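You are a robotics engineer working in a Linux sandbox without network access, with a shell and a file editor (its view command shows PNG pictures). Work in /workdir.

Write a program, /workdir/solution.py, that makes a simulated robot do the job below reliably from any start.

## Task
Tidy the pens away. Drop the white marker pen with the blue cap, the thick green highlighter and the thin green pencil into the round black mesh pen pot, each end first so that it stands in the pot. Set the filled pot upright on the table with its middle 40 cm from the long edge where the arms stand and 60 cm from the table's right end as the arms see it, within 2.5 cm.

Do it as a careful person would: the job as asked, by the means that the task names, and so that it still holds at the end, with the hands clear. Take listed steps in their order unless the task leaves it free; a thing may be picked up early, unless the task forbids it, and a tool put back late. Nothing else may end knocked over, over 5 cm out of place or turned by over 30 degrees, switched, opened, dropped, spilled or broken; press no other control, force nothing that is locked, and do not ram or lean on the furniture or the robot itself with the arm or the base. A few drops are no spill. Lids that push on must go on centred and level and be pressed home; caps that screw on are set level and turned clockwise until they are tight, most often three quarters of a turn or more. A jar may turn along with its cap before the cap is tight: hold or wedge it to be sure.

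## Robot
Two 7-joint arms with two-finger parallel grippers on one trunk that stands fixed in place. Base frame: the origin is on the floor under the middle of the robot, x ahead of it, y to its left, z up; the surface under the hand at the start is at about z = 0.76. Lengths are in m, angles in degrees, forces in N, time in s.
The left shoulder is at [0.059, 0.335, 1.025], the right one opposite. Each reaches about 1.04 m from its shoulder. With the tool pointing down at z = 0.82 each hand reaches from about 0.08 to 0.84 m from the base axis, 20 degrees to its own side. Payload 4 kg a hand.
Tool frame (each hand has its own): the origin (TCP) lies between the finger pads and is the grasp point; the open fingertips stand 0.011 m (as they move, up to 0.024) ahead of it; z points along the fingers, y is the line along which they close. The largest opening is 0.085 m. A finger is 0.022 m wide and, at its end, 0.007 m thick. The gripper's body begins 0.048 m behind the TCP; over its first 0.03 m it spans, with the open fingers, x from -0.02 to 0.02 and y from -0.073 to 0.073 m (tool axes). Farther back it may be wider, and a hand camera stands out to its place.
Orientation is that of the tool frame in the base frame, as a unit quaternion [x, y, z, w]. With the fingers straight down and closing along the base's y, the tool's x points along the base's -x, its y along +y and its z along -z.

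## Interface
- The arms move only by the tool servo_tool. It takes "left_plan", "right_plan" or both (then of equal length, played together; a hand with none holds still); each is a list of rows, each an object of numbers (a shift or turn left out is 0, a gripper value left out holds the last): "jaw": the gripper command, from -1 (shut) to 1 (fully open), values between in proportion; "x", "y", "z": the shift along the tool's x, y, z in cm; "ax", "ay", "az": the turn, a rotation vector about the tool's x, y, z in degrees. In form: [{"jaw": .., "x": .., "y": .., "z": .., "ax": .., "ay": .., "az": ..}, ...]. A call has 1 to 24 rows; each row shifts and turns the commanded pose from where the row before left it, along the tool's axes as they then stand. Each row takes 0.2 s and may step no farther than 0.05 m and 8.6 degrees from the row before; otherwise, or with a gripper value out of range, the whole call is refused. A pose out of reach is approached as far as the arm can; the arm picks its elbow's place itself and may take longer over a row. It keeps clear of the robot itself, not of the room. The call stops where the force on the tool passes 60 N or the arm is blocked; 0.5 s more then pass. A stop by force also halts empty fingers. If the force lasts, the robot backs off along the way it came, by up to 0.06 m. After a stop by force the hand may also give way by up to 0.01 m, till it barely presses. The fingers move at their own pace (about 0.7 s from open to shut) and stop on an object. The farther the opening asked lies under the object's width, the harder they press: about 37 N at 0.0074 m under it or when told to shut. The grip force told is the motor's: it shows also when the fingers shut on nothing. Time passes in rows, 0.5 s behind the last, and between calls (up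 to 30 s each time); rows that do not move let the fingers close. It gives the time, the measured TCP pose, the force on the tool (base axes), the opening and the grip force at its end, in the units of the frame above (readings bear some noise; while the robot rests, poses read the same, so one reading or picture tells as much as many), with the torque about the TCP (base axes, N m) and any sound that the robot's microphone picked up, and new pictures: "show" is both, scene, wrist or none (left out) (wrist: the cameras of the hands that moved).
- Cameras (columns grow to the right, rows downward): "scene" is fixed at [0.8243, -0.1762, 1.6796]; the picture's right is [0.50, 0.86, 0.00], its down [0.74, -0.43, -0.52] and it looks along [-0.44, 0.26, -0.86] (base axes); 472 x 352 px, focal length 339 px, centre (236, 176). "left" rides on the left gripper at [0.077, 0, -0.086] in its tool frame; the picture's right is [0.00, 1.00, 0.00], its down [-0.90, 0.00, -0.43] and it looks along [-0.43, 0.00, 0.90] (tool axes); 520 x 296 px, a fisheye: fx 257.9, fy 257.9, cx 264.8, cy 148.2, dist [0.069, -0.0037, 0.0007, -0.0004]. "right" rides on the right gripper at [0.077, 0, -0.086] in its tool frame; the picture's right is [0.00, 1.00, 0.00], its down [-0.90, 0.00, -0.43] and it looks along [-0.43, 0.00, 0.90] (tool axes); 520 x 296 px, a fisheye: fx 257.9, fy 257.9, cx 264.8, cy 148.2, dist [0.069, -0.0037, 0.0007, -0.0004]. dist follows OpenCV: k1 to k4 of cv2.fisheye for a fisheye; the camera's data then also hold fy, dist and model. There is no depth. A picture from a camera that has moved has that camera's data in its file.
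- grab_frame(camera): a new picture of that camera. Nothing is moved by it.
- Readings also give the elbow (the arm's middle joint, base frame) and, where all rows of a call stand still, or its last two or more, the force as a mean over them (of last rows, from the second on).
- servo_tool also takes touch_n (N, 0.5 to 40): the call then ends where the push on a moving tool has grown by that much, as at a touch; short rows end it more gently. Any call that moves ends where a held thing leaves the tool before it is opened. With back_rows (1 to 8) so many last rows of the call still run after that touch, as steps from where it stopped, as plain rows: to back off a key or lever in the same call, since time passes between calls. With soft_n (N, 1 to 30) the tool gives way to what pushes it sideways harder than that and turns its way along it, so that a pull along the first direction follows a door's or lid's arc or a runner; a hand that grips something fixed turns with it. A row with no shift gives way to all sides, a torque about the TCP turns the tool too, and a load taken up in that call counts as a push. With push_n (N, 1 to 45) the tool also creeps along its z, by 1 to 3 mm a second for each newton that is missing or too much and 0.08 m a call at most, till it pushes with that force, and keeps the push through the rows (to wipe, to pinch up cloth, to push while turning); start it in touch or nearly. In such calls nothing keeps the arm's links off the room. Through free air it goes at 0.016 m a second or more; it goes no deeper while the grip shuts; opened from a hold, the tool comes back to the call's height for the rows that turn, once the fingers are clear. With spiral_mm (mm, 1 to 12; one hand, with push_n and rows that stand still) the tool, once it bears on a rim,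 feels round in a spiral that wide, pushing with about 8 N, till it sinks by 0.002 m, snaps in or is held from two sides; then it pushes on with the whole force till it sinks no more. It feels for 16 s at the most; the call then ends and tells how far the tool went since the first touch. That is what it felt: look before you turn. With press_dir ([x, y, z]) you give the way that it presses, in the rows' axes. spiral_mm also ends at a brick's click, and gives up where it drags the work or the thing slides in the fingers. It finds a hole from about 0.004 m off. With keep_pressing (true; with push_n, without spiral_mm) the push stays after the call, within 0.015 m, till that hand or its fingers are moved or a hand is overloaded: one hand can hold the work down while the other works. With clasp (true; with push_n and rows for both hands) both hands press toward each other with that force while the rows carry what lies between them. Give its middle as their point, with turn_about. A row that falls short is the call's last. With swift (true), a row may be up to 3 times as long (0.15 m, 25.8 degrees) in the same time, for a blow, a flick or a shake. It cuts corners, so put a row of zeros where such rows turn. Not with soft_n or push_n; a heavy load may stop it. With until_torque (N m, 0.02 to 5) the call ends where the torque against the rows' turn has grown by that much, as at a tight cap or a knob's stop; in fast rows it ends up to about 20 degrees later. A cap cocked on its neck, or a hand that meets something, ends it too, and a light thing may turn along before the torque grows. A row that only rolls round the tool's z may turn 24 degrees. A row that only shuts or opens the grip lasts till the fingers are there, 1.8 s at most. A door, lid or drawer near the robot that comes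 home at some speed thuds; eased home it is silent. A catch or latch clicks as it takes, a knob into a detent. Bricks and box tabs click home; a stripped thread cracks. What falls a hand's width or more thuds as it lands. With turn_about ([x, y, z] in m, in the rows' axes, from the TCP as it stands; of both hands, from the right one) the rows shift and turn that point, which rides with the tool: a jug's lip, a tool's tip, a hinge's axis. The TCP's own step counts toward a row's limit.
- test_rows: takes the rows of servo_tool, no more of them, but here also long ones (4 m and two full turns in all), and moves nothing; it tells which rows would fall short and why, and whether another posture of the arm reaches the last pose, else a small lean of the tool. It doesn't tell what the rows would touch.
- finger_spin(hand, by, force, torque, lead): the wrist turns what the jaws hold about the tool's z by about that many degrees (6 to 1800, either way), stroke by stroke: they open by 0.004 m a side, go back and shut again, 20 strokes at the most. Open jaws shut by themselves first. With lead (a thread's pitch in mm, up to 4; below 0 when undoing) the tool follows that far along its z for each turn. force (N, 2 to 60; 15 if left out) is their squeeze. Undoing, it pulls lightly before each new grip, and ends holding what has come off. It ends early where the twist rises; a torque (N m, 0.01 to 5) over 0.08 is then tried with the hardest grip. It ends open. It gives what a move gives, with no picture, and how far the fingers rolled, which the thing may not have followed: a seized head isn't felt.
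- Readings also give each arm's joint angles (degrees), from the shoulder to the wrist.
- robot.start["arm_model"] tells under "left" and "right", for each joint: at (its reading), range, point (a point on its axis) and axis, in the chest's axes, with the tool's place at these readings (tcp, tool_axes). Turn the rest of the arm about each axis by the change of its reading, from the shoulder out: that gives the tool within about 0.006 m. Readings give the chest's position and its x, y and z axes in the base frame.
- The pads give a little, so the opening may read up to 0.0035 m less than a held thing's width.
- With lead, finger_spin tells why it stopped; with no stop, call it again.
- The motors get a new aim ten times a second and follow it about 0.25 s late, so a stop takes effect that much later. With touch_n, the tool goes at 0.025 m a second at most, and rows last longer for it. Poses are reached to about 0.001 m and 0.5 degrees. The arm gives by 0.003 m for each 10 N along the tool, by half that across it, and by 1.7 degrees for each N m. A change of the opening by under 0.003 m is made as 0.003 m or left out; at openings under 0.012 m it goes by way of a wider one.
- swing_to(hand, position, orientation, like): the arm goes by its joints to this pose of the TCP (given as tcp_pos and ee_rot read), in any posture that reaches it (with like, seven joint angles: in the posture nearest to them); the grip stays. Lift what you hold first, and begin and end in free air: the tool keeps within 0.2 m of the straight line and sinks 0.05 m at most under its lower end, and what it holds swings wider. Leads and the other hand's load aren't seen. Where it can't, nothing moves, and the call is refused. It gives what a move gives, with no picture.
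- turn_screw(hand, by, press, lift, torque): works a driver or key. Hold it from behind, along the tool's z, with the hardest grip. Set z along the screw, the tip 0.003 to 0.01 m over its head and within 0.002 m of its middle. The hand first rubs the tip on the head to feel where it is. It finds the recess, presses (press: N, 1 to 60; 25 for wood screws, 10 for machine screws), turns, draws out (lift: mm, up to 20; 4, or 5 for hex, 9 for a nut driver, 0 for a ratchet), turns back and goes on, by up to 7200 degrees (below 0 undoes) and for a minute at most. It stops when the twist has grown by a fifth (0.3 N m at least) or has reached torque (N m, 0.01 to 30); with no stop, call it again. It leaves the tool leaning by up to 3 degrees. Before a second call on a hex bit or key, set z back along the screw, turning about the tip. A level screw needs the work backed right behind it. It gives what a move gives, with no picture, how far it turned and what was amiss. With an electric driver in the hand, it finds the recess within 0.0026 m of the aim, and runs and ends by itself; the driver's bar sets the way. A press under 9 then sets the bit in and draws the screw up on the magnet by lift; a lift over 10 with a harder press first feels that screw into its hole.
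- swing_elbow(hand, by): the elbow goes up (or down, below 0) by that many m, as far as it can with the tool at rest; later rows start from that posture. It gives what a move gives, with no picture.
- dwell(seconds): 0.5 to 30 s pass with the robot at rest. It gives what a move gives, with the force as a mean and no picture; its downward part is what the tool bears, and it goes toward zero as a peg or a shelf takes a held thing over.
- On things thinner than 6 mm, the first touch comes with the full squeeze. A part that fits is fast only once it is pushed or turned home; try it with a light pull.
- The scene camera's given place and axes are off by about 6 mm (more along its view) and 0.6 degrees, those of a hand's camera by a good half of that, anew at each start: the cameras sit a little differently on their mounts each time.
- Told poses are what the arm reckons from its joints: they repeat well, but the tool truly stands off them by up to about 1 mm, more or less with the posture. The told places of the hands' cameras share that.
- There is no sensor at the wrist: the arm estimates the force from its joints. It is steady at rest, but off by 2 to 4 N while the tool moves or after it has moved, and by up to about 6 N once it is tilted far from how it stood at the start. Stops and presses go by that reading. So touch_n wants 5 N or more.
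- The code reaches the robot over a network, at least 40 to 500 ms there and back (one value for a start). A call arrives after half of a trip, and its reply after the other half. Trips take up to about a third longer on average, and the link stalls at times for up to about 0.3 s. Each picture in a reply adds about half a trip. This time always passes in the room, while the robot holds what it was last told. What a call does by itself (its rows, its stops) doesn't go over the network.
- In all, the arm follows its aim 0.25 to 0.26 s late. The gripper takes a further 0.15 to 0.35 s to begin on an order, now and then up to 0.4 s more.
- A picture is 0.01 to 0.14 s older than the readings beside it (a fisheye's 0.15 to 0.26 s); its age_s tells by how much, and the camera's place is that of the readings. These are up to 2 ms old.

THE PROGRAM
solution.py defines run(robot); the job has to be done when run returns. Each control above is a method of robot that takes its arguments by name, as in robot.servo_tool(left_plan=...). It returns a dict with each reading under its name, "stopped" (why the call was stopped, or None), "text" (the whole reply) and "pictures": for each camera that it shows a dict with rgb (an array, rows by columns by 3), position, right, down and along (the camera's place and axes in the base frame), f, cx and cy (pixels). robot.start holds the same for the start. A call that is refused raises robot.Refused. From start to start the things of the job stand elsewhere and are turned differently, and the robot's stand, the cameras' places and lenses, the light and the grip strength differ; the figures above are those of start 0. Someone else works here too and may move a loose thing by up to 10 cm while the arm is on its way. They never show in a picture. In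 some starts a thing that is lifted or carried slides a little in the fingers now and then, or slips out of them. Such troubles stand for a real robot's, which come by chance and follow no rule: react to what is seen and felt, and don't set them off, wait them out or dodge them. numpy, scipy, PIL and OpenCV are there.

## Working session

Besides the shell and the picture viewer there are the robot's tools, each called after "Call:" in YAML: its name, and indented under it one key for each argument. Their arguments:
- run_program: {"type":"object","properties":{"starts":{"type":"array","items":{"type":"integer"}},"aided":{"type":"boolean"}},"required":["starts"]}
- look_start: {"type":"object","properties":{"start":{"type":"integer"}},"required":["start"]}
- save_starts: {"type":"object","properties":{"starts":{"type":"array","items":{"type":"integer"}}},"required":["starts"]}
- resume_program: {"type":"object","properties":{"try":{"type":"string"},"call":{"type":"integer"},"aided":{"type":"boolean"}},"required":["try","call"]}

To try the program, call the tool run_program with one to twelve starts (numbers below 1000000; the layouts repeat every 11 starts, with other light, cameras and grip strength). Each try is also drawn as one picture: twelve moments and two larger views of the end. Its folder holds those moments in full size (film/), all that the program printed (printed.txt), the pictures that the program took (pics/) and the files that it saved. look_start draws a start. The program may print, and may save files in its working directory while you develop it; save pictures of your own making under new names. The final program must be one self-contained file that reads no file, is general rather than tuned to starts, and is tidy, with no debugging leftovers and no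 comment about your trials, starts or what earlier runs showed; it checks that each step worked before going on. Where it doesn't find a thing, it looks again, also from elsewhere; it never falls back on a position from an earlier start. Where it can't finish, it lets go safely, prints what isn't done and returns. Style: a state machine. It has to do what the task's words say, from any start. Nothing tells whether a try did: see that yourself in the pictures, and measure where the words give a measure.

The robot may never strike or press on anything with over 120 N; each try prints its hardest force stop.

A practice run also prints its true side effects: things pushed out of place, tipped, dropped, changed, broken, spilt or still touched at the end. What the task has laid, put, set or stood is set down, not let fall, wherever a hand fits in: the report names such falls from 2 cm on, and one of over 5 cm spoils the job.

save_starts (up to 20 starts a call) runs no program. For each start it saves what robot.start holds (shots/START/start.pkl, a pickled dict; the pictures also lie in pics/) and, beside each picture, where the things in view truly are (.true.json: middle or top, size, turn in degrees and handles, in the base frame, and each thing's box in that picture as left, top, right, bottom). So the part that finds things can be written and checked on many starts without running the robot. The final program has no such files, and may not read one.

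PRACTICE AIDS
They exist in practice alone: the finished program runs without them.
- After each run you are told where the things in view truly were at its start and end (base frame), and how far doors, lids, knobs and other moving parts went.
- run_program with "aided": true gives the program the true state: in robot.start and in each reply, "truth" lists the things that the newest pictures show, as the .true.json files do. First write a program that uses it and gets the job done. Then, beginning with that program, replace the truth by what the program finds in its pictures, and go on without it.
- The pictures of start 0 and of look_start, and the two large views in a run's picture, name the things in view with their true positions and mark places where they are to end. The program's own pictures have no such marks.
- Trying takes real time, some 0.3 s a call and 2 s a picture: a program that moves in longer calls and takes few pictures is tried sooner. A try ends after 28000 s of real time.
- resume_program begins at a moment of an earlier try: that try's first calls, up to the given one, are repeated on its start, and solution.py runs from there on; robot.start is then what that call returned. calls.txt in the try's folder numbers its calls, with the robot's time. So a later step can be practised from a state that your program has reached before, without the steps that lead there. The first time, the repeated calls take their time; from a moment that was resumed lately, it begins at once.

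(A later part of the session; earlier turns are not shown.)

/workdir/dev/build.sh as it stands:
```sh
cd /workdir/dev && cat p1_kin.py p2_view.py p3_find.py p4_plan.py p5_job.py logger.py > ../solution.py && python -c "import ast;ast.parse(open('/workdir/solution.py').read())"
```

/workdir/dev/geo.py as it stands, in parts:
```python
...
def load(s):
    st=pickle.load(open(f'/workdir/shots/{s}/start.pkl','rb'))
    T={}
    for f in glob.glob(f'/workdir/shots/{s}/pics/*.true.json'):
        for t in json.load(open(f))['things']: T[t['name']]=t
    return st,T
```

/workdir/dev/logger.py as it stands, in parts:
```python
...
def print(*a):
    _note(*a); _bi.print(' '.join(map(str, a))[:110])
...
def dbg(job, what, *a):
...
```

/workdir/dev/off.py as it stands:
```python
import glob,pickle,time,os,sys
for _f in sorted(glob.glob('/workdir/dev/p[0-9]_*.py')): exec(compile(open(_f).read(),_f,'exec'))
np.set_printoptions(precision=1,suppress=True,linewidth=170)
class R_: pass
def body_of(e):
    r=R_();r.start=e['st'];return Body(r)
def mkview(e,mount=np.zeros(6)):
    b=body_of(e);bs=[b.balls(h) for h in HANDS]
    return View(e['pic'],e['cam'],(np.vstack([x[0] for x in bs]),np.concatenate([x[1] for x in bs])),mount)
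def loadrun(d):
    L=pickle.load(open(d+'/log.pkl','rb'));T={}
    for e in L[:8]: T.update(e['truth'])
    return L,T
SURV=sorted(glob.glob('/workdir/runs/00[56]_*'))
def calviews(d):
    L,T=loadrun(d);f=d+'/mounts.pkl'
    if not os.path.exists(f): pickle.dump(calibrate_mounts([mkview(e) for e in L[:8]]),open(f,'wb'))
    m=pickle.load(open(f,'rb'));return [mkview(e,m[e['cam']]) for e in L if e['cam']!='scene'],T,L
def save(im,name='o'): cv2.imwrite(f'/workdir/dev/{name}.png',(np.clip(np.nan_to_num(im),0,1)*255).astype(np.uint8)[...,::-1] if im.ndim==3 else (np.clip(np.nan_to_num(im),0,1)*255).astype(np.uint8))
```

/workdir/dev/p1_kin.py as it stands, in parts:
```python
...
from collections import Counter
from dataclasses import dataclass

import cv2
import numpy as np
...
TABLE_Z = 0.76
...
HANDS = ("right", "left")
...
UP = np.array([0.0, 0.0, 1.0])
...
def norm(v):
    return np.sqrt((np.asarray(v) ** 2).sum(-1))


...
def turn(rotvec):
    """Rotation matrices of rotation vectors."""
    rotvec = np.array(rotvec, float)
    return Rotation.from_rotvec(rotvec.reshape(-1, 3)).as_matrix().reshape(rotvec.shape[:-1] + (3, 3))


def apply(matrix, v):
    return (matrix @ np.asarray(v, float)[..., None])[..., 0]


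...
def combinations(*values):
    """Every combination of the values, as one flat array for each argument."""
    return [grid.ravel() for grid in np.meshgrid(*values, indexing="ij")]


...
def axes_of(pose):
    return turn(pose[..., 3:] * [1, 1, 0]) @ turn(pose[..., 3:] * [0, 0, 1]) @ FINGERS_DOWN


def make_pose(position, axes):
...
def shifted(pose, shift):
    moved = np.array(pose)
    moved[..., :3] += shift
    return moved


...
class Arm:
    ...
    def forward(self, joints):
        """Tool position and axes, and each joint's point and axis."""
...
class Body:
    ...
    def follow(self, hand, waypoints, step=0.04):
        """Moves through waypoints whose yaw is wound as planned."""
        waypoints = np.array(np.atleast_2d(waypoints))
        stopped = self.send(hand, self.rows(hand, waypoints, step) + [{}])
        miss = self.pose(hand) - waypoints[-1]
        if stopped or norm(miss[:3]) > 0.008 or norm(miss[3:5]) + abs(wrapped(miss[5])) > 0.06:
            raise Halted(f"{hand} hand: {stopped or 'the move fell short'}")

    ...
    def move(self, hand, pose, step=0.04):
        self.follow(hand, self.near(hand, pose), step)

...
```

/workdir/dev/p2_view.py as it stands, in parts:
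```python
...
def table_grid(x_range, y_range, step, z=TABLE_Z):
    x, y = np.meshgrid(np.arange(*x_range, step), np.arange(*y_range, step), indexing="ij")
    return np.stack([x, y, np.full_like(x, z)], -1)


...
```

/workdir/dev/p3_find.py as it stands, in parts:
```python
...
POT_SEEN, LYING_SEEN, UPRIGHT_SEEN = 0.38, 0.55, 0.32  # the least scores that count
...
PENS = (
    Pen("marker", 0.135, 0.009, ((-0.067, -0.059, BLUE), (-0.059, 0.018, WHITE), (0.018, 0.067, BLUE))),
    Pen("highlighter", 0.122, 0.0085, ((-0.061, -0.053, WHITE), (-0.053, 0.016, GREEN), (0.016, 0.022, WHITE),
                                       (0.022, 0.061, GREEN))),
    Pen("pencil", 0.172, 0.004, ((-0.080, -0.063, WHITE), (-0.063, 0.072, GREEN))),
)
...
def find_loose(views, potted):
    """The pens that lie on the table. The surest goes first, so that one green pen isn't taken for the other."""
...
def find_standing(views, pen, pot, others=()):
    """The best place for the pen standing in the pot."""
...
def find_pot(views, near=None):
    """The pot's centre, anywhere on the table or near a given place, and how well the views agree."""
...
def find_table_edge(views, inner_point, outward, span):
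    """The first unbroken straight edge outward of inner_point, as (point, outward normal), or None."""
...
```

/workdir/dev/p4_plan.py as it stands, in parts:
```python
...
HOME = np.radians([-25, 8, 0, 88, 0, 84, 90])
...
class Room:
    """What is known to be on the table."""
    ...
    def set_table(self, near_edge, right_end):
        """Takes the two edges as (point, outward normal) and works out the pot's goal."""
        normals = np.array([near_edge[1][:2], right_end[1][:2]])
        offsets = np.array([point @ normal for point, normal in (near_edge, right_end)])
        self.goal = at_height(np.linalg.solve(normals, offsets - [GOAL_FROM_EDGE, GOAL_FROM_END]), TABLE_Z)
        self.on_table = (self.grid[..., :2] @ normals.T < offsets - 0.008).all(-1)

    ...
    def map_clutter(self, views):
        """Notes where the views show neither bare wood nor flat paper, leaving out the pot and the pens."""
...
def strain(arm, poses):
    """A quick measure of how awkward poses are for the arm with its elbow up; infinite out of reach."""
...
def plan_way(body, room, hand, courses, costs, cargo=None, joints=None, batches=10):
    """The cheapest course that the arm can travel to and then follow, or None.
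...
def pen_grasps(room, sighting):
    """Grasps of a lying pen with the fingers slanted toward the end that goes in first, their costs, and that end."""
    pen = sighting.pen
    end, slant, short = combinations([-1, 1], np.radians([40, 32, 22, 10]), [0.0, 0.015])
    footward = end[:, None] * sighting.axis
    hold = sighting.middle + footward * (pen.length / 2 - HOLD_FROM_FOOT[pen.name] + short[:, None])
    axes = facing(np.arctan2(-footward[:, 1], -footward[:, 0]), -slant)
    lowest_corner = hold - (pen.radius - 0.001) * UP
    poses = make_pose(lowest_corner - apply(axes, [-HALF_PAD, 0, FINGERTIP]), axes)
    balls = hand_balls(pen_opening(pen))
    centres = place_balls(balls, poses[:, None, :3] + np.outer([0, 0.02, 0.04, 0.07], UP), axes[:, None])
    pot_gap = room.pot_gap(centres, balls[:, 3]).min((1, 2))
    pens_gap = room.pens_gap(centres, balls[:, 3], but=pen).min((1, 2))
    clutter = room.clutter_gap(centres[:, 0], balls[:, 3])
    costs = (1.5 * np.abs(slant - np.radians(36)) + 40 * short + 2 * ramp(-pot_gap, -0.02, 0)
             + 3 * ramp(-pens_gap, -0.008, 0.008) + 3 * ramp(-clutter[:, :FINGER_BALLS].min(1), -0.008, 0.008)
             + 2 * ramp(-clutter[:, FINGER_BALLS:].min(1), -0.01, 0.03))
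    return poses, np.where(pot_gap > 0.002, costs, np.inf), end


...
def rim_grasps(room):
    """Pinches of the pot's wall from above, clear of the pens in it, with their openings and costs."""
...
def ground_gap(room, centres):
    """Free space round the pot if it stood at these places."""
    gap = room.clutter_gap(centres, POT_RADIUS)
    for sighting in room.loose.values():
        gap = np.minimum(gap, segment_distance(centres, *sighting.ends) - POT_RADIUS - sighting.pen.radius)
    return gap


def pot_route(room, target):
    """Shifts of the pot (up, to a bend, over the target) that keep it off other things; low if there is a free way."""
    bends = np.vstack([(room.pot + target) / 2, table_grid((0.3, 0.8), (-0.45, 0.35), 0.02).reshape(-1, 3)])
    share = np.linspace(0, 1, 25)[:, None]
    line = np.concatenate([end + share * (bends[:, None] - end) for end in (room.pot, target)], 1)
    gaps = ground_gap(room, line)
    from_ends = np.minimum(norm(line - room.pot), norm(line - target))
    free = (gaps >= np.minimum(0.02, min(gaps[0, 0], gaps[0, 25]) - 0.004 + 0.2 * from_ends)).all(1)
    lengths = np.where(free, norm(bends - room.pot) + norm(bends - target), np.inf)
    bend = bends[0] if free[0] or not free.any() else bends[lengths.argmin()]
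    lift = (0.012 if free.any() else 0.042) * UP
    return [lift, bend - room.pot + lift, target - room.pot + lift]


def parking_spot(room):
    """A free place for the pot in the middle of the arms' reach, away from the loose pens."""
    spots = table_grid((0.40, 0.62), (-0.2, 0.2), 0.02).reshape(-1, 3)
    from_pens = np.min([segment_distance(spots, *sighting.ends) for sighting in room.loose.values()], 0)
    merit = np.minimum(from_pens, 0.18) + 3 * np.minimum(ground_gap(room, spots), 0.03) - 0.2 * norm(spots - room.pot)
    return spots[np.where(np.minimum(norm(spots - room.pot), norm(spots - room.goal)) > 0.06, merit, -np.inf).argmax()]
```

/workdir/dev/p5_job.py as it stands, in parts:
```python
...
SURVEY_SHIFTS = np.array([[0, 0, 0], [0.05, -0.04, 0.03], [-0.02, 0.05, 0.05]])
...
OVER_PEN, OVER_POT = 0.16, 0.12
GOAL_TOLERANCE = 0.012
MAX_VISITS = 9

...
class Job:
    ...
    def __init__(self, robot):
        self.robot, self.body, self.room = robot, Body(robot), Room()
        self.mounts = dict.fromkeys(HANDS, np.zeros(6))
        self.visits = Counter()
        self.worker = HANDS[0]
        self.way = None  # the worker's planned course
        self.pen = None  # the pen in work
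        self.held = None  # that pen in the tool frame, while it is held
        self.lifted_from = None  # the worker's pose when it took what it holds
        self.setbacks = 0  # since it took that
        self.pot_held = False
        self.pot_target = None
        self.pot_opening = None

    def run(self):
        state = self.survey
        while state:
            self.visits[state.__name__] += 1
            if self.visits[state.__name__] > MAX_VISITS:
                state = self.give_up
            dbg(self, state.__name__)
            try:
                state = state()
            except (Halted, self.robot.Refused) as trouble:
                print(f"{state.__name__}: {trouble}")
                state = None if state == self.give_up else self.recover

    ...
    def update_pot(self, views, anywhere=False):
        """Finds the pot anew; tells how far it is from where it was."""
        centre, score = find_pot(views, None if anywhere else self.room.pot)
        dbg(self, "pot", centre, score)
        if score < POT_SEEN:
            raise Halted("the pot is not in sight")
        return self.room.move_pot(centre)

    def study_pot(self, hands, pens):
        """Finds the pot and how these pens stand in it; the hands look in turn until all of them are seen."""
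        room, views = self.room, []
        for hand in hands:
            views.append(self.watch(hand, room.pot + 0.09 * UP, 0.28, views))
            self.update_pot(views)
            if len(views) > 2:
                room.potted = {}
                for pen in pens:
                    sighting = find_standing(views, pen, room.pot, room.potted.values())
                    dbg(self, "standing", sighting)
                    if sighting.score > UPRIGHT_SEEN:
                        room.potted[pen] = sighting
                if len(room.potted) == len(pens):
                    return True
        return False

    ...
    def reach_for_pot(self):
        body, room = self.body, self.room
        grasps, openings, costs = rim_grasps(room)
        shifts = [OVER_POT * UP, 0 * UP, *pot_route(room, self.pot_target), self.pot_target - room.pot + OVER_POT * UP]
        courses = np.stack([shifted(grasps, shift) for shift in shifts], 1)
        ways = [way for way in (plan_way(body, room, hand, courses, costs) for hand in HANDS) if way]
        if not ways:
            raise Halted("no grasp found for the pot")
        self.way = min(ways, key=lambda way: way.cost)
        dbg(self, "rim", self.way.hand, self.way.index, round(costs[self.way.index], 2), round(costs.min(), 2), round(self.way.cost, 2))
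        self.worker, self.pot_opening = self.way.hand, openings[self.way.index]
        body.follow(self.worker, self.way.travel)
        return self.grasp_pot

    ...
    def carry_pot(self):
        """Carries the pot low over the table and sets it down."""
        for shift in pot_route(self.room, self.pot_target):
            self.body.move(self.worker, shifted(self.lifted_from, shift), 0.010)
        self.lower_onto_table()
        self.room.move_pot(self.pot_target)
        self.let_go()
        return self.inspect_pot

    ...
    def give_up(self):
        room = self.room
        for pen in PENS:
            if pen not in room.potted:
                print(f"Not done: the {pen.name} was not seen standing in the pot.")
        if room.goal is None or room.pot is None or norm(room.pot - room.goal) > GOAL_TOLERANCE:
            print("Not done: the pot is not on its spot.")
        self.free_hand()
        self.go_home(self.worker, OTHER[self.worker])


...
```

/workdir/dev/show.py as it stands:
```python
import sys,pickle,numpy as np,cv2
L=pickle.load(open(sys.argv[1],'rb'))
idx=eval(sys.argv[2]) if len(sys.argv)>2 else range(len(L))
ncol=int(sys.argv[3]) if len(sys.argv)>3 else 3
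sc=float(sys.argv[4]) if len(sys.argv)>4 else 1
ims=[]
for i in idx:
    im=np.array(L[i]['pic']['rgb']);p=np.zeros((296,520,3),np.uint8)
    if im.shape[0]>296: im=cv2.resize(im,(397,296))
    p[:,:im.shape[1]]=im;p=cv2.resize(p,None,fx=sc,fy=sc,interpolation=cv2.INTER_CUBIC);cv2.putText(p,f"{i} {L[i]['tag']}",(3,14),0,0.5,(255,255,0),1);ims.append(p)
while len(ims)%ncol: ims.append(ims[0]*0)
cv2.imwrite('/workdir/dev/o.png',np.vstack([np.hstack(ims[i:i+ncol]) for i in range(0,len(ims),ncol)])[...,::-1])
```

```bash
cd /workdir && ls runs | tail -12; cat runs/011_start6/dbg.txt | tail -80
```

```text
009_start1
009_start2
009_start3
010_start2
010_start3
010_start4
010_start5
011_start10
011_start6
011_start7
011_start8
011_start9
395 == recover 
398 == survey 
   pot 0.61 [ 0.513 -0.169] err [ 1.1 -0.6]
442 == inspect_pot 
   pot 0.92 [ 0.512 -0.169] err [-0.  -0.6]
   pot 0.80 [ 0.513 -0.169] err [ 0.5 -0.7]
   pot 0.69 [ 0.512 -0.169] err [ 0.2 -0.7]
   standing marker 0.50 [ 0.492 -0.155  0.832] ax [-0.04  0.01 -1.  ] err [ 0 -1  0]
   standing highlighter 0.72 [ 0.495 -0.182  0.83 ] ax [-0.02 -0.01 -1.  ] err [ 1 -1  5]
   standing pencil 0.46 [ 0.496 -0.142  0.849] ax [-0.19  0.02  0.98] err [ 1 -1  0]
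460 == choose_step 
480 == reach_for_pot 
   rim right 20 3.12 0.79 4.68
483 == grasp_pot 
   pot 0.58 [ 0.513 -0.17 ] err [ 1.3 -2. ]
   pot 0.36 [ 0.512 -0.168] err [ 0.4 -0.3]
grasp_pot: the pot is not in sight
488 == recover 
491 == survey 
   pot 0.69 [ 0.513 -0.169] err [ 1.1 -1.1]
536 == inspect_pot 
   pot 0.87 [ 0.511 -0.167] err [-1.   0.8]
   pot 0.75 [ 0.512 -0.168] err [0.  0.2]
   pot 0.66 [ 0.511 -0.169] err [-0.5 -1.1]
   standing marker 0.47 [ 0.491 -0.154  0.832] ax [-0.07  0.01 -1.  ] err [-1  0  0]
   standing highlighter 0.71 [ 0.495 -0.182  0.826] ax [-0.  0. -1.] err [ 1 -1  1]
   standing pencil 0.45 [ 0.496 -0.142  0.849] ax [-0.19  0.02  0.98] err [ 1 -1  0]
554 == choose_step 
573 == reach_for_pot 
   rim right 20 2.61 0.79 4.17
576 == grasp_pot 
   pot 0.58 [ 0.513 -0.169] err [ 0.6 -1.3]
   pot 0.34 [ 0.513 -0.169] err [ 1.  -0.6]
grasp_pot: the pot is not in sight
581 == recover 
584 == survey 
   pot 0.67 [ 0.512 -0.169] err [ 0.4 -1. ]
628 == inspect_pot 
   pot 0.85 [ 0.51  -0.168] err [-2.4 -0.1]
   pot 0.76 [ 0.512 -0.167] err [-0.4  0.9]
   pot 0.70 [ 0.511 -0.169] err [-0.9 -1.3]
   standing marker 0.49 [ 0.492 -0.154  0.832] ax [-0.04  0.01 -1.  ] err [0 0 0]
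   standing highlighter 0.72 [ 0.495 -0.182  0.829] ax [-0.01 -0.01 -1.  ] err [ 1 -1  4]
   standing pencil 0.44 [ 0.494 -0.141  0.85 ] ax [ 0.15 -0.   -0.99] err [-1  0  1]
645 == choose_step 
664 == reach_for_pot 
   rim right 20 3.03 0.79 4.59
667 == grasp_pot 
   pot 0.59 [ 0.513 -0.171] err [ 1.3 -2.7]
   pot 0.36 [ 0.512 -0.169] err [ 0.2 -0.7]
grasp_pot: the pot is not in sight
672 == recover 
675 == survey 
   pot 0.60 [ 0.513 -0.169] err [ 1.  -0.5]
721 == inspect_pot 
   pot 0.87 [ 0.512 -0.169] err [-0.2 -0.6]
   pot 0.78 [ 0.512 -0.169] err [ 0.4 -0.5]
   pot 0.65 [ 0.512 -0.169] err [-0.4 -0.8]
   standing marker 0.47 [ 0.49  -0.155  0.832] ax [-0.07  0.01 -1.  ] err [-2 -1  0]
   standing highlighter 0.71 [ 0.495 -0.183  0.827] ax [-0.01  0.   -1.  ] err [ 1 -2  2]
   standing pencil 0.45 [ 0.496 -0.142  0.85 ] ax [ 0.2  -0.02 -0.98] err [ 1 -1  1]
739 == choose_step 
759 == reach_for_pot 
   rim right 20 2.76 0.79 4.32
762 == grasp_pot 
   pot 0.59 [ 0.513 -0.169] err [ 1.1 -1. ]
   pot 0.35 [ 0.512 -0.168] err [-0.2 -0.2]
grasp_pot: the pot is not in sight
768 == recover 
771 == survey 
   pot 0.71 [ 0.513 -0.168] err [ 0.9 -0.4]
816 == inspect_pot 
   pot 0.89 [ 0.51  -0.167] err [-1.9  1.1]
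   pot 0.71 [ 0.511 -0.167] err [-0.5  0.8]
   pot 0.60 [ 0.511 -0.168] err [-0.6 -0.4]
   standing marker 0.44 [ 0.49  -0.154  0.832] ax [-0.07  0.01 -1.  ] err [-2  0  0]
   standing highlighter 0.72 [ 0.495 -0.182  0.827] ax [-0.01  0.   -1.  ] err [ 1 -1  2]
   standing pencil 0.46 [ 0.495 -0.141  0.85 ] ax [-0.17 -0.    0.99] err [0 0 1]
833 == give_up 
Not done: the pot is not on its spot.
```

```bash
cd /workdir && cat runs/011_start8/dbg.txt | grep -v "^   pot\|standing\|lying" | head -120; python -c "
import pickle
L=pickle.load(open('runs/011_start6/log.pkl','rb'))
print([(i,e['tag']) for i,e in enumerate(L) if 'pot' in e['tag']])"
```

```text
0 == survey 
   goal [ 0.671 -0.147]
49 == choose_step 
49 == reach_for_pen marker
   options r6:5.3 r14:5.0 l2:3.6 l10:2.7
63 == grasp_pen marker
   down [0.2 0.3 0.6]
   grip 0.0168 [-0.3, 0.5, 3.5]
   [stopped 76.2] stopped in row 12 (left hand): the held thing left the tool; the commanded pose is now the measured one
grasp_pen: left hand: stopped in row 12 (left hand): the held thing left the tool; the commanded pose is now the measured one
76 == recover marker
79 == survey marker
135 == choose_step marker
135 == reach_for_pen marker
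   options r6:5.5 r14:5.0 l2:3.6 l10:2.7
145 == grasp_pen marker
   down [ 0.2 -0.   0.1]
   grip 0.0168 [-0.2, -2.1, 2.8]
158 == carry_pen marker
168 == aim_pen marker
   held marker 0.73 [ 0.486 -0.139  0.958] ax [ 0.08  0.01 -1.  ] err [ 0 -1 -3]
176 == insert_pen marker
   held marker 0.76 [ 0.444 -0.145  0.944] ax [ 0.  0. -1.] err [-1 -1 -3]
   slip [ 2.2 -0.7 -0.1]
   inserted [ 0.9 -0.7 -1.5]
187 == inspect_pot marker
197 == choose_step marker
216 == reach_for_pen highlighter
   options r0:3.8 l6:8.5 l10:3.9
221 == grasp_pen highlighter
   down [ 0.4 -0.2 -0.6]
   grip 0.0168 [0.5, -1.3, 1.6]
   [stopped 232.9] stopped in row 6 (right hand): the held thing left the tool; the commanded pose is now the measured one
grasp_pen: right hand: stopped in row 6 (right hand): the held thing left the tool; the commanded pose is now the measured one
233 == recover highlighter
237 == survey highlighter
283 == inspect_pot highlighter
301 == choose_step highlighter
319 == reach_for_pen highlighter
   options r0:3.8 l6:8.7 l10:3.9
324 == grasp_pen highlighter
   down [-0.8  0.2 -0.1]
   grip 0.0168 [0.7, 0.5, 1.3]
   [stopped 336.1] stopped in row 4 (right hand): the held thing left the tool; the commanded pose is now the measured one
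grasp_pen: right hand: stopped in row 4 (right hand): the held thing left the tool; the commanded pose is now the measured one
336 == recover highlighter
341 == survey highlighter
387 == inspect_pot highlighter
405 == choose_step highlighter
424 == reach_for_pen highlighter
   options r0:3.8 l6:8.6 l10:3.9
429 == grasp_pen highlighter
   down [0.1 0.4 0. ]
   grip 0.0168 [1.4, -0.5, 1.7]
442 == carry_pen highlighter
449 == aim_pen highlighter
   held highlighter 0.79 [ 0.464 -0.166  0.993] ax [-0.01 -0.01  1.  ] err [-1  1 -6]
456 == insert_pen highlighter
   held highlighter 0.81 [ 0.457 -0.167  0.936] ax [-0.01  0.02  1.  ] err [-1  0 -7]
   slip [ 0.3 -1.2 -0.9]
   inserted [-0.   0.3 -1.4]
467 == inspect_pot highlighter
477 == choose_step highlighter
495 == reach_for_pen pencil
   options r6:7.6 l6:7.1
500 == grasp_pen pencil
   down [-0.3 -0.5  0.3]
   grip 0.0073 [0.6, 1.1, 1.1]
514 == carry_pen pencil
   [stopped 515.4] stopped in row 5 (left hand): the held thing left the tool; the commanded pose is now the measured one
carry_pen: left hand: stopped in row 5 (left hand): the held thing left the tool; the commanded pose is now the measured one
515 == recover pencil
518 == survey pencil
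566 == inspect_pot pencil
586 == choose_step pencil
604 == reach_for_pen pencil
   options r6:7.8 l6:7.1
610 == grasp_pen pencil
   down [ 0.4  0.6 -0.4]
   grip 0.0073 [-2.2, -0.7, 1.4]
   [stopped 622.1] stopped in row 7 (left hand): the held thing left the tool; the commanded pose is now the measured one
grasp_pen: left hand: stopped in row 7 (left hand): the held thing left the tool; the commanded pose is now the measured one
622 == recover pencil
626 == survey pencil
674 == inspect_pot pencil
694 == choose_step pencil
713 == reach_for_pen pencil
   options r6:7.9 l6:6.9
718 == grasp_pen pencil
   down [ 0.4 -0.1 -0.3]
   grip 0.0066 [-0.4, 1.8, -0.1]
732 == carry_pen pencil
742 == aim_pen pencil
   held pencil 0.73 [ 0.446 -0.128  1.021] ax [-0.01  0.    1.  ] err [-1  0  1]
749 == insert_pen pencil
   held pencil 0.72 [ 0.446 -0.125  0.957] ax [ 0.01 -0.    1.  ] err [-1  0 -4]
   slip [ 0.9  1.1 -4.5]
   inserted [-0.2 -0.2 -0.6]
760 == inspect_pot pencil
775 == choose_step pencil
796 == reach_for_pot 
   rim right 214 4.43 0.79 5.6
800 == grasp_pot 
   grip 0.0056 [1.4, 0.8, 0.0]
809 == carry_pot 
   set 0.0 [0.4, 0.0, 2.1]
822 == inspect_pot 
841 == give_up 
[(15, 'inspect_pot l 98'), (16, 'inspect_pot r 103'), (17, 'inspect_pot l 106'), (29, 'inspect_pot l 202'), (30, 'inspect_pot r 210'), (31, 'inspect_pot l 213'), (39, 'inspect_pot l 274'), (40, 'inspect_pot r 279'), (41, 'inspect_pot l 282'), (49, 'inspect_pot r 345'), (50, 'inspect_pot l 349'), (51, 'inspect_pot r 360'), (52, 'grasp_pot r 390'), (53, 'grasp_pot r 395'), (62, 'inspect_pot l 449'), (63, 'inspect_pot r 457'), (64, 'inspect_pot l 460'), (65, 'grasp_pot r 483'), (66, 'grasp_pot r 488'), (75, 'inspect_pot l 543'), (76, 'inspect_pot r 550'), (77, 'inspect_pot l 554'), (78, 'grasp_pot r 576'), (79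, 'grasp_pot r 581'), (88, 'inspect_pot l 634'), (89, 'inspect_pot r 642'), (90, 'inspect_pot l 645'), (91, 'grasp_pot r 667'), (92, 'grasp_pot r 672'), (101, 'inspect_pot l 727'), (102, 'inspect_pot r 736'), (103, 'inspect_pot l 739'), (104, 'grasp_pot r 762'), (105, 'grasp_pot r 768'), (114, 'inspect_pot l 822'), (115, 'inspect_pot r 830'), (116, 'inspect_pot l 833')]
```

```bash
cd /workdir/dev && python show.py ../runs/011_start6/log.pkl "[49,50,52,53]" 2 1.4
```

```text
(no output)
```

View /workdir/dev/o.png

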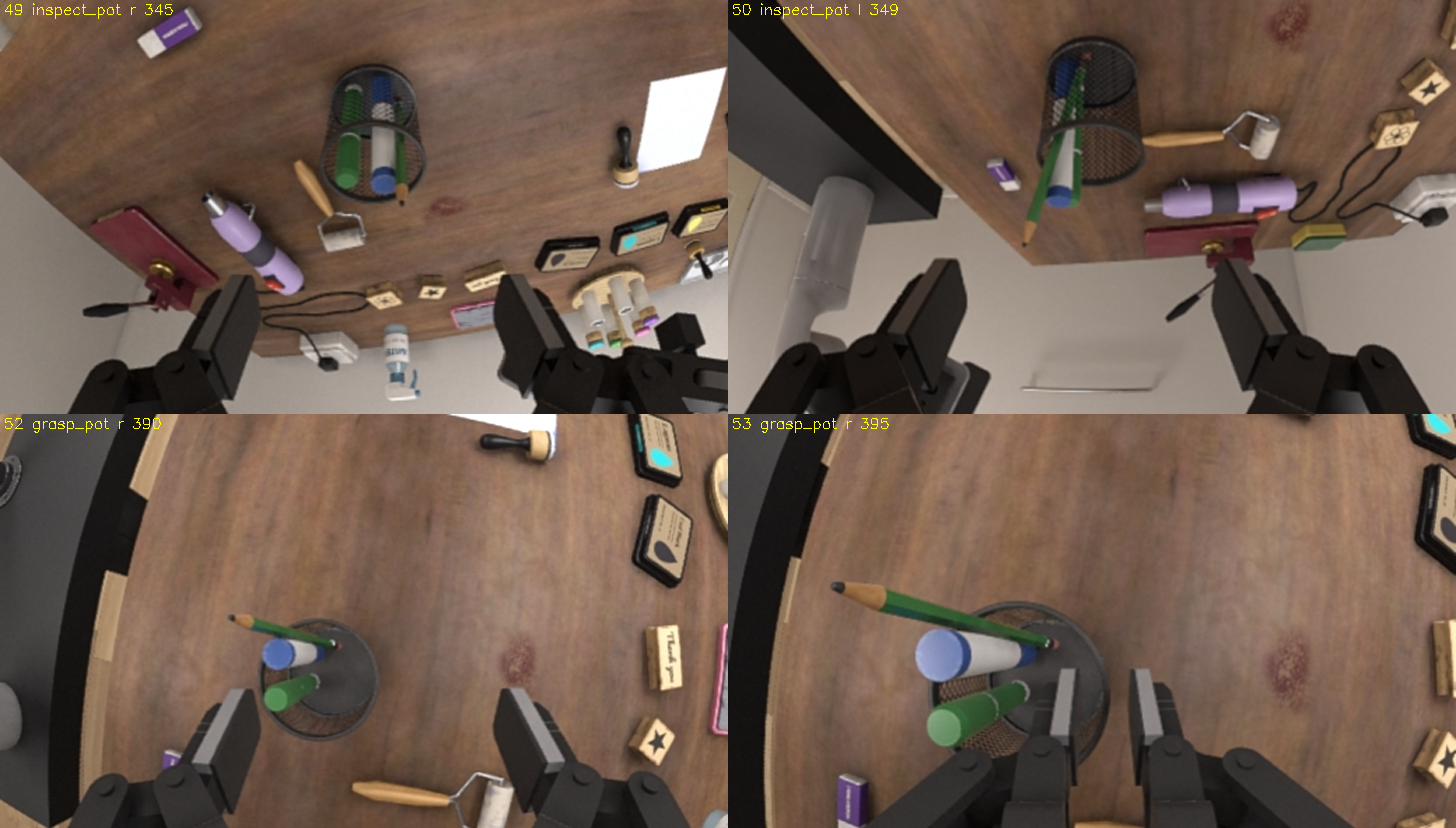

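```bash
cd /workdir/dev && cat > t9.py <<'E'
exec(open('off.py').read())
d='/workdir/runs/'+sys.argv[1]
V,T,L=calviews(d)
k=[i for i,e in enumerate(L) if e['tag'].startswith('grasp_pot')][0]
room=Room();views=V[k-3:k]
room.set_table(find_table_edge(V[:8], np.array([0.42, -0.15, TABLE_Z]), np.pi, 0.9),find_table_edge(V[:8], np.array([0.50, -0.50, TABLE_Z]), -np.pi / 2, 0.4))
room.pot=find_pot(V[:8])[0];room.loose=find_loose(V[:8],[]);room.map_clutter(V[:8]);room.loose={}
room.pot=find_pot(views)[0]
for pen in PENS: room.potted[pen]=find_standing(views,pen,room.pot,room.potted.values())
print(room.pot*1000,room.goal*1000)
body=body_of(L[k-1])
for h in HANDS:
    p,a=body.arms[h].forward(HOME)[:2]
    body.now[h+'_tcp_pos']=p;body.now[h+'_ee_rot']=Rotation.from_matrix(a).as_quat();body.now[h+'_joint angles']=np.degrees(HOME);body.now[h+'_grip_width']=0.085
grasps,openings,costs=rim_grasps(room)
side, flip, slant, opening = combinations(np.arange(0, 360, 10), [-1, 1], [-30, -15, 0, 15, 30],[18,14])
shifts = [OVER_POT * UP, 0 * UP, *pot_route(room, room.goal), room.goal - room.pot + OVER_POT * UP]
courses = np.stack([shifted(grasps, shift) for shift in shifts], 1)
for h in HANDS:
    st=strain(body.arms[h],courses).max(1);o=np.argsort(costs+st)
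    print(h,[(int(side[i]),int(flip[i]),int(slant[i]),round(costs[i],1),round(st[i],1)) for i in o[:10]])
    w=plan_way(body,room,h,courses,costs)
    if w: i=w.index;print(' ->',(side[i],flip[i],slant[i],opening[i],costs[i],st[i]),w.cost,np.degrees(w.joints))
o=np.argsort(costs);print([(int(side[i]),int(flip[i]),int(slant[i]),round(costs[i],1)) for i in o[:30]])
E
for s in 011_start6 011_start8; do python t9.py $s 2>&1 | sed 's/np.float64//g'; done
```

```text
[ 513.  -167.6  760. ] [671.3 -99.6 760. ]
right [(10, -1, -30, (3.0), (1.0)), (10, 1, 30, (3.0), (1.0)), (10, -1, -30, (3.2), (1.0)), (10, 1, 30, (3.2), (1.0)), (0, -1, -30, (4.1), (0.6)), (0, 1, 30, (4.1), (0.6)), (330, 1, 0, (3.2), (1.5)), (330, -1, 0, (3.2), (1.5)), (320, -1, 0, (3.4), (1.3)), (320, 1, 0, (3.4), (1.3))]
 -> (np.int64(10), np.int64(-1), np.int64(-30), np.int64(18), (2.959537221210906), (1.0224377204365203)) 4.520715500414649 [  3.8  61.4 -13.5  26.1 -18.2  92.9  88.7]
left [(10, -1, 30, (6.0), (0.8)), (10, 1, -30, (6.0), (0.8)), (10, -1, 30, (6.4), (0.8)), (10, 1, -30, (6.4), (0.8)), (70, 1, -15, (7.0), (0.8)), (70, -1, 15, (7.0), (0.8)), (70, -1, 15, (7.6), (0.8)), (70, 1, -15, (7.6), (0.8)), (80, 1, -15, (7.6), (0.7)), (80, -1, 15, (7.6), (0.7))]
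 -> (np.int64(10), np.int64(1), np.int64(-30), np.int64(18), (5.966606210755389), (0.8098556087449782)) 7.198531288065173 [ 18.5  60.1 -19.8  29.8  -7.1  73.3  55. ]
[(40, -1, -30, (0.8)), (40, 1, 30, (0.8)), (300, -1, 30, (0.8)), (50, 1, 30, (0.8)), (50, -1, -30, (0.8)), (300, 1, -30, (0.8)), (60, 1, 30, (0.8)), (60, -1, -30, (0.8)), (310, -1, 30, (0.8)), (310, 1, -30, (0.8)), (320, 1, -30, (0.8)), (320, -1, 30, (0.8)), (330, -1, 30, (0.8)), (330, 1, -30, (0.8)), (30, 1, 30, (0.9)), (30, -1, -30, (0.9)), (60, -1, -15, (1.1)), (60, 1, 15, (1.1)), (320, 1, -30, (1.3)), (60, 1, 30, (1.3)), (310, -1, 30, (1.3)), (320, -1, 30, (1.3)), (50, 1, 30, (1.3)), (60, -1, -30, (1.3)), (300, -1, 30, (1.3)), (300, 1, -30, (1.3)), (40, 1, 30, (1.3)), (40, -1, -30, (1.3)), (30, -1, -30, (1.3)), (30, 1, 30, (1.3))]
[ 464.7 -144.1  760. ] [ 671.1 -148.8  760. ]
right [(90, 1, 0, (4.3), (0.8)), (90, -1, 0, (4.3), (0.8)), (100, -1, 0, (4.5), (0.7)), (100, 1, 0, (4.5), (0.7)), (100, -1, 0, (4.8), (0.7)), (100, 1, 0, (4.8), (0.7)), (80, -1, 0, (4.6), (0.9)), (80, 1, 0, (4.6), (0.9)), (0, -1, 0, (4.2), (1.4)), (0, 1, 0, (4.2), (1.4))]
 -> (np.int64(90), np.int64(-1), np.int64(0), np.int64(18), (4.346755089415198), (0.8310454828071524)) 5.590599575989034 [ 12.8  54.7 -25.7  34.8  20.8  93.1 152.8]
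left [(10, -1, 30, (5.5), (1.0)), (10, 1, -30, (5.5), (1.0)), (10, -1, 30, (5.9), (1.0)), (10, 1, -30, (5.9), (1.0)), (50, 1, -30, (7.3), (0.9)), (50, -1, 30, (7.3), (0.9)), (20, -1, 30, (7.5), (0.7)), (20, 1, -30, (7.5), (0.7)), (60, 1, -30, (7.8), (0.7)), (60, -1, 30, (7.8), (0.7))]
 -> (np.int64(10), np.int64(1), np.int64(-30), np.int64(18), (5.528594523140487), (1.0)) 7.771656015393823 [ 24.8  66.8 -17.8  14.3  -6.6  80.3  50.8]
[(70, 1, 30, (0.8)), (80, -1, -30, (0.8)), (80, 1, 30, (0.8)), (70, -1, -30, (0.8)), (340, 1, -30, (0.8)), (340, -1, 30, (0.8)), (60, -1, -30, (0.9)), (60, 1, 30, (0.9)), (330, 1, -30, (1.2)), (330, -1, 30, (1.2)), (60, -1, -30, (1.3)), (60, 1, 30, (1.3)), (80, -1, -30, (1.3)), (80, 1, 30, (1.3)), (330, 1, -30, (1.3)), (330, -1, 30, (1.3)), (340, -1, 30, (1.3)), (340, 1, -30, (1.3)), (70, -1, -30, (1.3)), (70, 1, 30, (1.3)), (80, 1, 15, (1.4)), (80, -1, -15, (1.4)), (90, -1, -30, (1.4)), (90, 1, 30, (1.4)), (80, 1, 15, (1.6)), (80, -1, -15, (1.6)), (70, 1, 15, (1.7)), (70, -1, -15, (1.7)), (350, 1, -30, (1.7)), (350, -1, 30, (1.7))]
```

```bash
cd /workdir/dev && grep -n -B12 -A22 "missed" ../runs/011_start7/dbg.txt | grep -v "standing\|  pot"; python -c "
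import pickle
L=pickle.load(open('../runs/011_start7/log.pkl','rb'))
print([(i,e['tag']) for i,e in enumerate(L) if 'grasp_pen' in e['tag']])"; grep -h -A8 "grasp_pen pencil" ../runs/01[01]*/dbg.txt | grep "down\|grip" | paste - -
```

```text
54-194 == choose_step highlighter
55-213 == reach_for_pen pencil
56-   options r2:4.8 r10:3.9 l10:4.1
57-218 == grasp_pen pencil
58-   lying pencil 0.91 [0.288 0.125 0.764] ax [-0.96  0.26  0.  ] err [ 0 -1  0]
59-   lying pencil 0.91 [0.286 0.125 0.764] ax [-0.97  0.25  0.  ] err [-2 -1  0]
60-   lying pencil 0.87 [0.287 0.125 0.764] ax [-0.97  0.25  0.  ] err [-1 -1  0]
61-   down [-0.3  0.1  0.7]
62-   grip 0.0 [-3.4, 0.2, 4.0]
63:grasp_pen: the fingers missed the pencil
64-229 == recover pencil
65-234 == survey pencil
67-   lying pencil 0.71 [0.286 0.13  0.764] ax [-0.96  0.27  0.  ] err [-2  3  0]
68-282 == inspect_pot pencil
74-300 == choose_step pencil
75-319 == reach_for_pen pencil
76-   options r2:4.8 r10:4.0 l10:4.1
77-324 == grasp_pen pencil
78-   lying pencil 0.91 [0.288 0.126 0.764] ax [-0.96  0.27  0.  ] err [ 0 -1  0]
79-   lying pencil 0.91 [0.288 0.125 0.764] ax [-0.97  0.24  0.  ] err [ 0 -2  0]
80-   lying pencil 0.88 [0.285 0.125 0.764] ax [-0.97  0.25  0.  ] err [-3 -2  0]
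81-   down [ 0.7  0.7 -0.8]
82-   grip 0.0075 [-2.2, 0.0, -0.1]
83-337 == carry_pen pencil
84-347 == aim_pen pencil
85-   held pencil 0.79 [ 0.454 -0.067  1.022] ax [-0. -0. -1.] err [-2  1 -2]
[(8, 'grasp_pen r 58'), (9, 'grasp_pen r 62'), (10, 'grasp_pen r 63'), (18, 'grasp_pen r 138'), (19, 'grasp_pen r 142'), (20, 'grasp_pen r 144'), (28, 'grasp_pen r 218'), (29, 'grasp_pen r 222'), (30, 'grasp_pen r 224'), (42, 'grasp_pen r 324'), (43, 'grasp_pen r 328'), (44, 'grasp_pen r 330')]
   down [-0.3 -0.3 -0.5]	   grip 0.0076 [1.1, 0.7, 2.6]
   down [ 0.3 -0.3 -0.5]	   grip 0.0075 [-1.7, -0.8, 0.3]
   down [-0.3  0.1  0.7]	   grip 0.0 [-3.4, 0.2, 4.0]
   down [ 0.7  0.7 -0.8]	   grip 0.0075 [-2.2, 0.0, -0.1]
   down [-0.3 -0.5  0.3]	   grip 0.0073 [0.6, 1.1, 1.1]
   down [ 0.4  0.6 -0.4]	   grip 0.0073 [-2.2, -0.7, 1.4]
   down [ 0.4 -0.1 -0.3]	   grip 0.0066 [-0.4, 1.8, -0.1]
   down [-0.1  0.1 -0.6]	   grip 0.0075 [0.5, 0.4, 0.6]
```

```bash
cd /workdir/dev && cat > mv.py <<'E'
import pickle,glob,sys,numpy as np,os
for d in sorted(glob.glob('/workdir/runs/'+sys.argv[1]+'*')):
    if not os.path.exists(d+'/log.pkl'): continue
    L=pickle.load(open(d+'/log.pkl','rb'));last={};out=[]
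    for e in L:
        for n,t in e['truth'].items():
            if 'centre' not in t: continue
            c=np.array(t['centre'])
            if n in last and np.linalg.norm((c-last[n][0])[:2])>0.012 and c[2]<0.815 and last[n][0][2]<0.815 or n in last and n not in('marker pen','highlighter','pencil') and np.linalg.norm(c-last[n][0])>0.005:
                out.append('%s %s->%s (%s -> %s)'%(n,np.round(last[n][0],3),np.round(c,3),last[n][1],e['tag']))
            last[n]=(c,e['tag'])
    print(d.split('/')[-1]);[print('   ',o) for o in out]
E
python mv.py 0; cat ../runs/011_start8/printed.txt; ls ../runs/011_start8
```

```text
grasp_pen: left hand: stopped in row 12 (left hand): the held thing left the tool; the commanded pose is now t
grasp_pen: right hand: stopped in row 6 (right hand): the held thing left the tool; the commanded pose is now 
grasp_pen: right hand: stopped in row 4 (right hand): the held thing left the tool; the commanded pose is now 
carry_pen: left hand: stopped in row 5 (left hand): the held thing left the tool; the commanded pose is now th
grasp_pen: left hand: stopped in row 7 (left hand): the held thing left the tool; the commanded pose is now th
calls.txt
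dbg.txt
film
film.png
log.pkl
mounts.pkl
pics
printed.txt
solution.pyTraceback (most recent call last):
  File "/workdir/dev/mv.py", line 6, in <module>
    for n,t in e['truth'].items():
               ^^^^^^^^^^^^^^^^
AttributeError: 'list' object has no attribute 'items'
```

```bash
cd /workdir/dev && python mv.py 008; python mv.py 009;  python mv.py 01
```

```text
008_start0
    pen pot [0.344 0.057 0.809]->[ 0.613 -0.052  0.822] (grasp_pot l 260 -> carry_pot l 273)
    pen pot [ 0.613 -0.052  0.822]->[ 0.613 -0.053  0.809] (carry_pot l 273 -> inspect_pot r 286)
009_start1
    pen pot [ 0.416 -0.167  0.809]->[ 0.621 -0.098  0.809] (carry_pot r 657 -> carry_pot r 666)
009_start2
009_start3
010_start2
    pen pot [ 0.638 -0.094  0.809]->[ 0.671 -0.149  0.809] (grasp_pot r 312 -> inspect_pot l 337)
010_start3
    marker pen [ 0.297 -0.133  0.769]->[ 0.289 -0.075  0.77 ] (grasp_pen r 71 -> grasp_pen r 72)
    pen pot [ 0.426 -0.301  0.809]->[ 0.621 -0.1    0.809] (grasp_pot r 317 -> inspect_pot l 340)
010_start4
    pen pot [ 0.526 -0.166  0.809]->[ 0.619 -0.102  0.809] (grasp_pot r 276 -> inspect_pot l 296)
010_start5
    pen pot [ 0.7   -0.042  0.809]->[ 0.667 -0.144  0.809] (grasp_pot l 421 -> inspect_pot r 446)
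011_start10
    pen pot [ 0.378 -0.084  0.809]->[ 0.62  -0.098  0.809] (grasp_pot r 270 -> inspect_pot l 298)
011_start6
011_start7
    pen pot [ 0.439 -0.052  0.809]->[ 0.618 -0.151  0.809] (grasp_pot r 402 -> inspect_pot l 425)
011_start8
    pen pot [ 0.464 -0.145  0.809]->[ 0.671 -0.147  0.809] (grasp_pot r 805 -> inspect_pot l 830)
011_start9
    pen pot [ 0.38  -0.043  0.809]->[ 0.668 -0.051  0.809] (grasp_pot r 313 -> inspect_pot l 341)
```

```bash
cd /workdir/dev && sed -n 1,40p ../runs/010_start3/dbg.txt; cat ../runs/010_start3/calls.txt | sed -n 28,50p | cut -c1-150
```

```text
28 70.7 s servo_tool
29 70.8 s grab_frame
30 72.3 s servo_tool
31 72.4 s grab_frame
32 75.2 s servo_tool
33 77.9 s swing_to
34 79.5 s servo_tool
35 84.6 s servo_tool
36 84.7 s grab_frame
37 86.6 s servo_tool
38 88.4 s servo_tool
39 88.5 s grab_frame
40 90.0 s servo_tool
41 90.1 s grab_frame
42 91.2 s servo_tool
43 93.2 s servo_tool
44 94.6 s servo_tool
45 97.6 s servo_tool
46 103.2 s servo_tool
47 105.4 s servo_tool
48 105.4 s grab_frame
49 110.5 s servo_tool
50 110.6 s grab_framesed: can't read ../runs/010_start3/dbg.txt: No such file or directory
```

```bash
cd /workdir/dev && python - <<'E'
import re
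def sub(f,a,b,n=1):
    s=open(f).read();assert s.count(a)>=1,(f,a);assert n==0 or s.count(a)==n,(f,a,s.count(a));open(f,'w').write(s.replace(a,b))
# pencil depth
sub('p4_plan.py','lowest_corner = hold - (pen.radius - 0.001) * UP','lowest_corner = hold - max(pen.radius - 0.001, 0.005) * UP  # the fingers graze the table for a thin pen')
# pot course with spin
s=open('p4_plan.py').read()
a=s.index('def pot_route');b=s.index('def parking_spot')
s=s[:a]+'''def pot_route(room, target):
    """Places for the lifted pot's base on the way to the target, clear of other things; low if there is a free way."""
    bends = np.vstack([(room.pot + target) / 2, table_grid((0.3, 0.8), (-0.45, 0.35), 0.02).reshape(-1, 3)])
    share = np.linspace(0, 1, 25)[:, None]
    line = np.concatenate([end + share * (bends[:, None] - end) for end in (room.pot, target)], 1)
    gaps = ground_gap(room, line)
    from_ends = np.minimum(norm(line - room.pot), norm(line - target))
    free = (gaps >= np.minimum(0.02, min(gaps[0, 0], gaps[0, 25]) - 0.004 + 0.2 * from_ends)).all(1)
    lengths = np.where(free, norm(bends - room.pot) + norm(bends - target), np.inf)
    bend = bends[0] if free[0] or not free.any() else bends[lengths.argmin()]
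    lift = (0.012 if free.any() else 0.042) * UP
    return np.vstack([np.linspace(room.pot, bend, 4)[:-1], np.linspace(bend, target, 4)]) + lift


def pot_courses(room, grasps, spins, target):
    """The poses that carry the pot along its route by each grasp, turning it on its axis by that grasp's spin."""
    route = pot_route(room, target)
    spun = turn((spins[:, None] * np.linspace(0, 1, len(route)))[..., None] * UP)
    poses = make_pose(route + apply(spun, grasps[:, None, :3] - room.pot), spun @ axes_of(grasps)[:, None])
    poses[..., 5] = np.unwrap(np.column_stack([grasps[:, 5], poses[..., 5]]))[:, 1:]
    return poses


'''+s[b:]
open('p4_plan.py','w').write(s)
sub('p5_job.py','''        grasps, openings, costs = rim_grasps(room)
        shifts = [OVER_POT * UP, 0 * UP, *pot_route(room, self.pot_target), self.pot_target - room.pot + OVER_POT * UP]
        courses = np.stack([shifted(grasps, shift) for shift in shifts], 1)
''','''        grasps, openings, costs = rim_grasps(room)
        index, spins = combinations(np.argsort(costs)[:240], np.radians([0, -50, 50, -100, 100]))
        grasps, openings, costs = grasps[index, None], openings[index], costs[index] + 0.4 * np.abs(spins)
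        carry = pot_courses(room, grasps[:, 0], spins, self.pot_target)
        courses = np.concatenate([shifted(grasps, OVER_POT * UP), grasps, carry,
                                  shifted(carry[:, -1:], OVER_POT * UP)], 1)
''')
sub('p5_job.py','''        dbg(self, "rim", self.way.hand, self.way.index, round(''','''        dbg(self, "rim", self.way.hand, round(np.degrees(spins[self.way.index])), round(''')
sub('p5_job.py','''        self.worker, self.pot_opening = self.way.hand, openings[self.way.index]
''','''        self.worker, self.pot_opening, self.pot_spin = self.way.hand, openings[self.way.index], spins[self.way.index]
''')
sub('p5_job.py','''        for shift in pot_route(self.room, self.pot_target):
            self.body.move(self.worker, shifted(self.lifted_from, shift), 0.010)
''','''        course = pot_courses(self.room, self.lifted_from[None], np.array([self.pot_spin]), self.pot_target)[0]
        self.body.follow(self.worker, course, 0.010)
''')
sub('p5_job.py','''        self.pot_opening = None
''','''        self.pot_opening = None
        self.pot_spin = None
''')
sub('p5_job.py','''        """Finds the pot anew; tells how far it is from where it was."""
        centre, score = find_pot(views, None if anywhere else self.room.pot)
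        dbg(self, "pot", centre, score)
        if score < POT_SEEN:
''','''        """Finds the pot anew and tells how far it moved. A faint match does if it lies where the pot was."""
        centre, score = find_pot(views, None if anywhere else self.room.pot)
        dbg(self, "pot", centre, score)
        expected = self.room.pot is not None and norm(centre - self.room.pot) < 0.006
        if score < (0.55 if expected else 1.0) * POT_SEEN:
''')
sub('p5_job.py','''            self.visits[state.__name__] += 1
            if self.visits[state.__name__] > MAX_VISITS:
''','''            stage = state.__name__, len(self.room.potted)
            visits[stage] += 1
            if visits[stage] > MAX_VISITS:
''')
sub('p5_job.py','''        state = self.survey
        while state:''','''        state, visits = self.survey, Counter()
        while state:''')
sub('p5_job.py','''        self.visits = Counter()
''','''        self.survey_shifts = cycle(SURVEY_SHIFTS)
''')
sub('p5_job.py','''        room, views = self.room, []
        shift = SURVEY_SHIFTS[(self.visits["survey"] - 1) % len(SURVEY_SHIFTS)]
''','''        room, views, shift = self.room, [], next(self.survey_shifts)
''')
sub('p5_job.py','MAX_VISITS = 9','MAX_VISITS = 12  # to one state, with the same number of pens in the pot')
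sub('p5_job.py','''        room = self.room
        for pen in PENS:
            if pen not in room.potted:''','''        room = self.room
        print("Giving up: too many attempts without progress.")
        for pen in PENS:
            if pen not in room.potted:''')
sub('p1_kin.py','from dataclasses import dataclass\n','from dataclasses import dataclass\nfrom itertools import cycle\n')
E
bash build.sh
```

```text
(no output)
```

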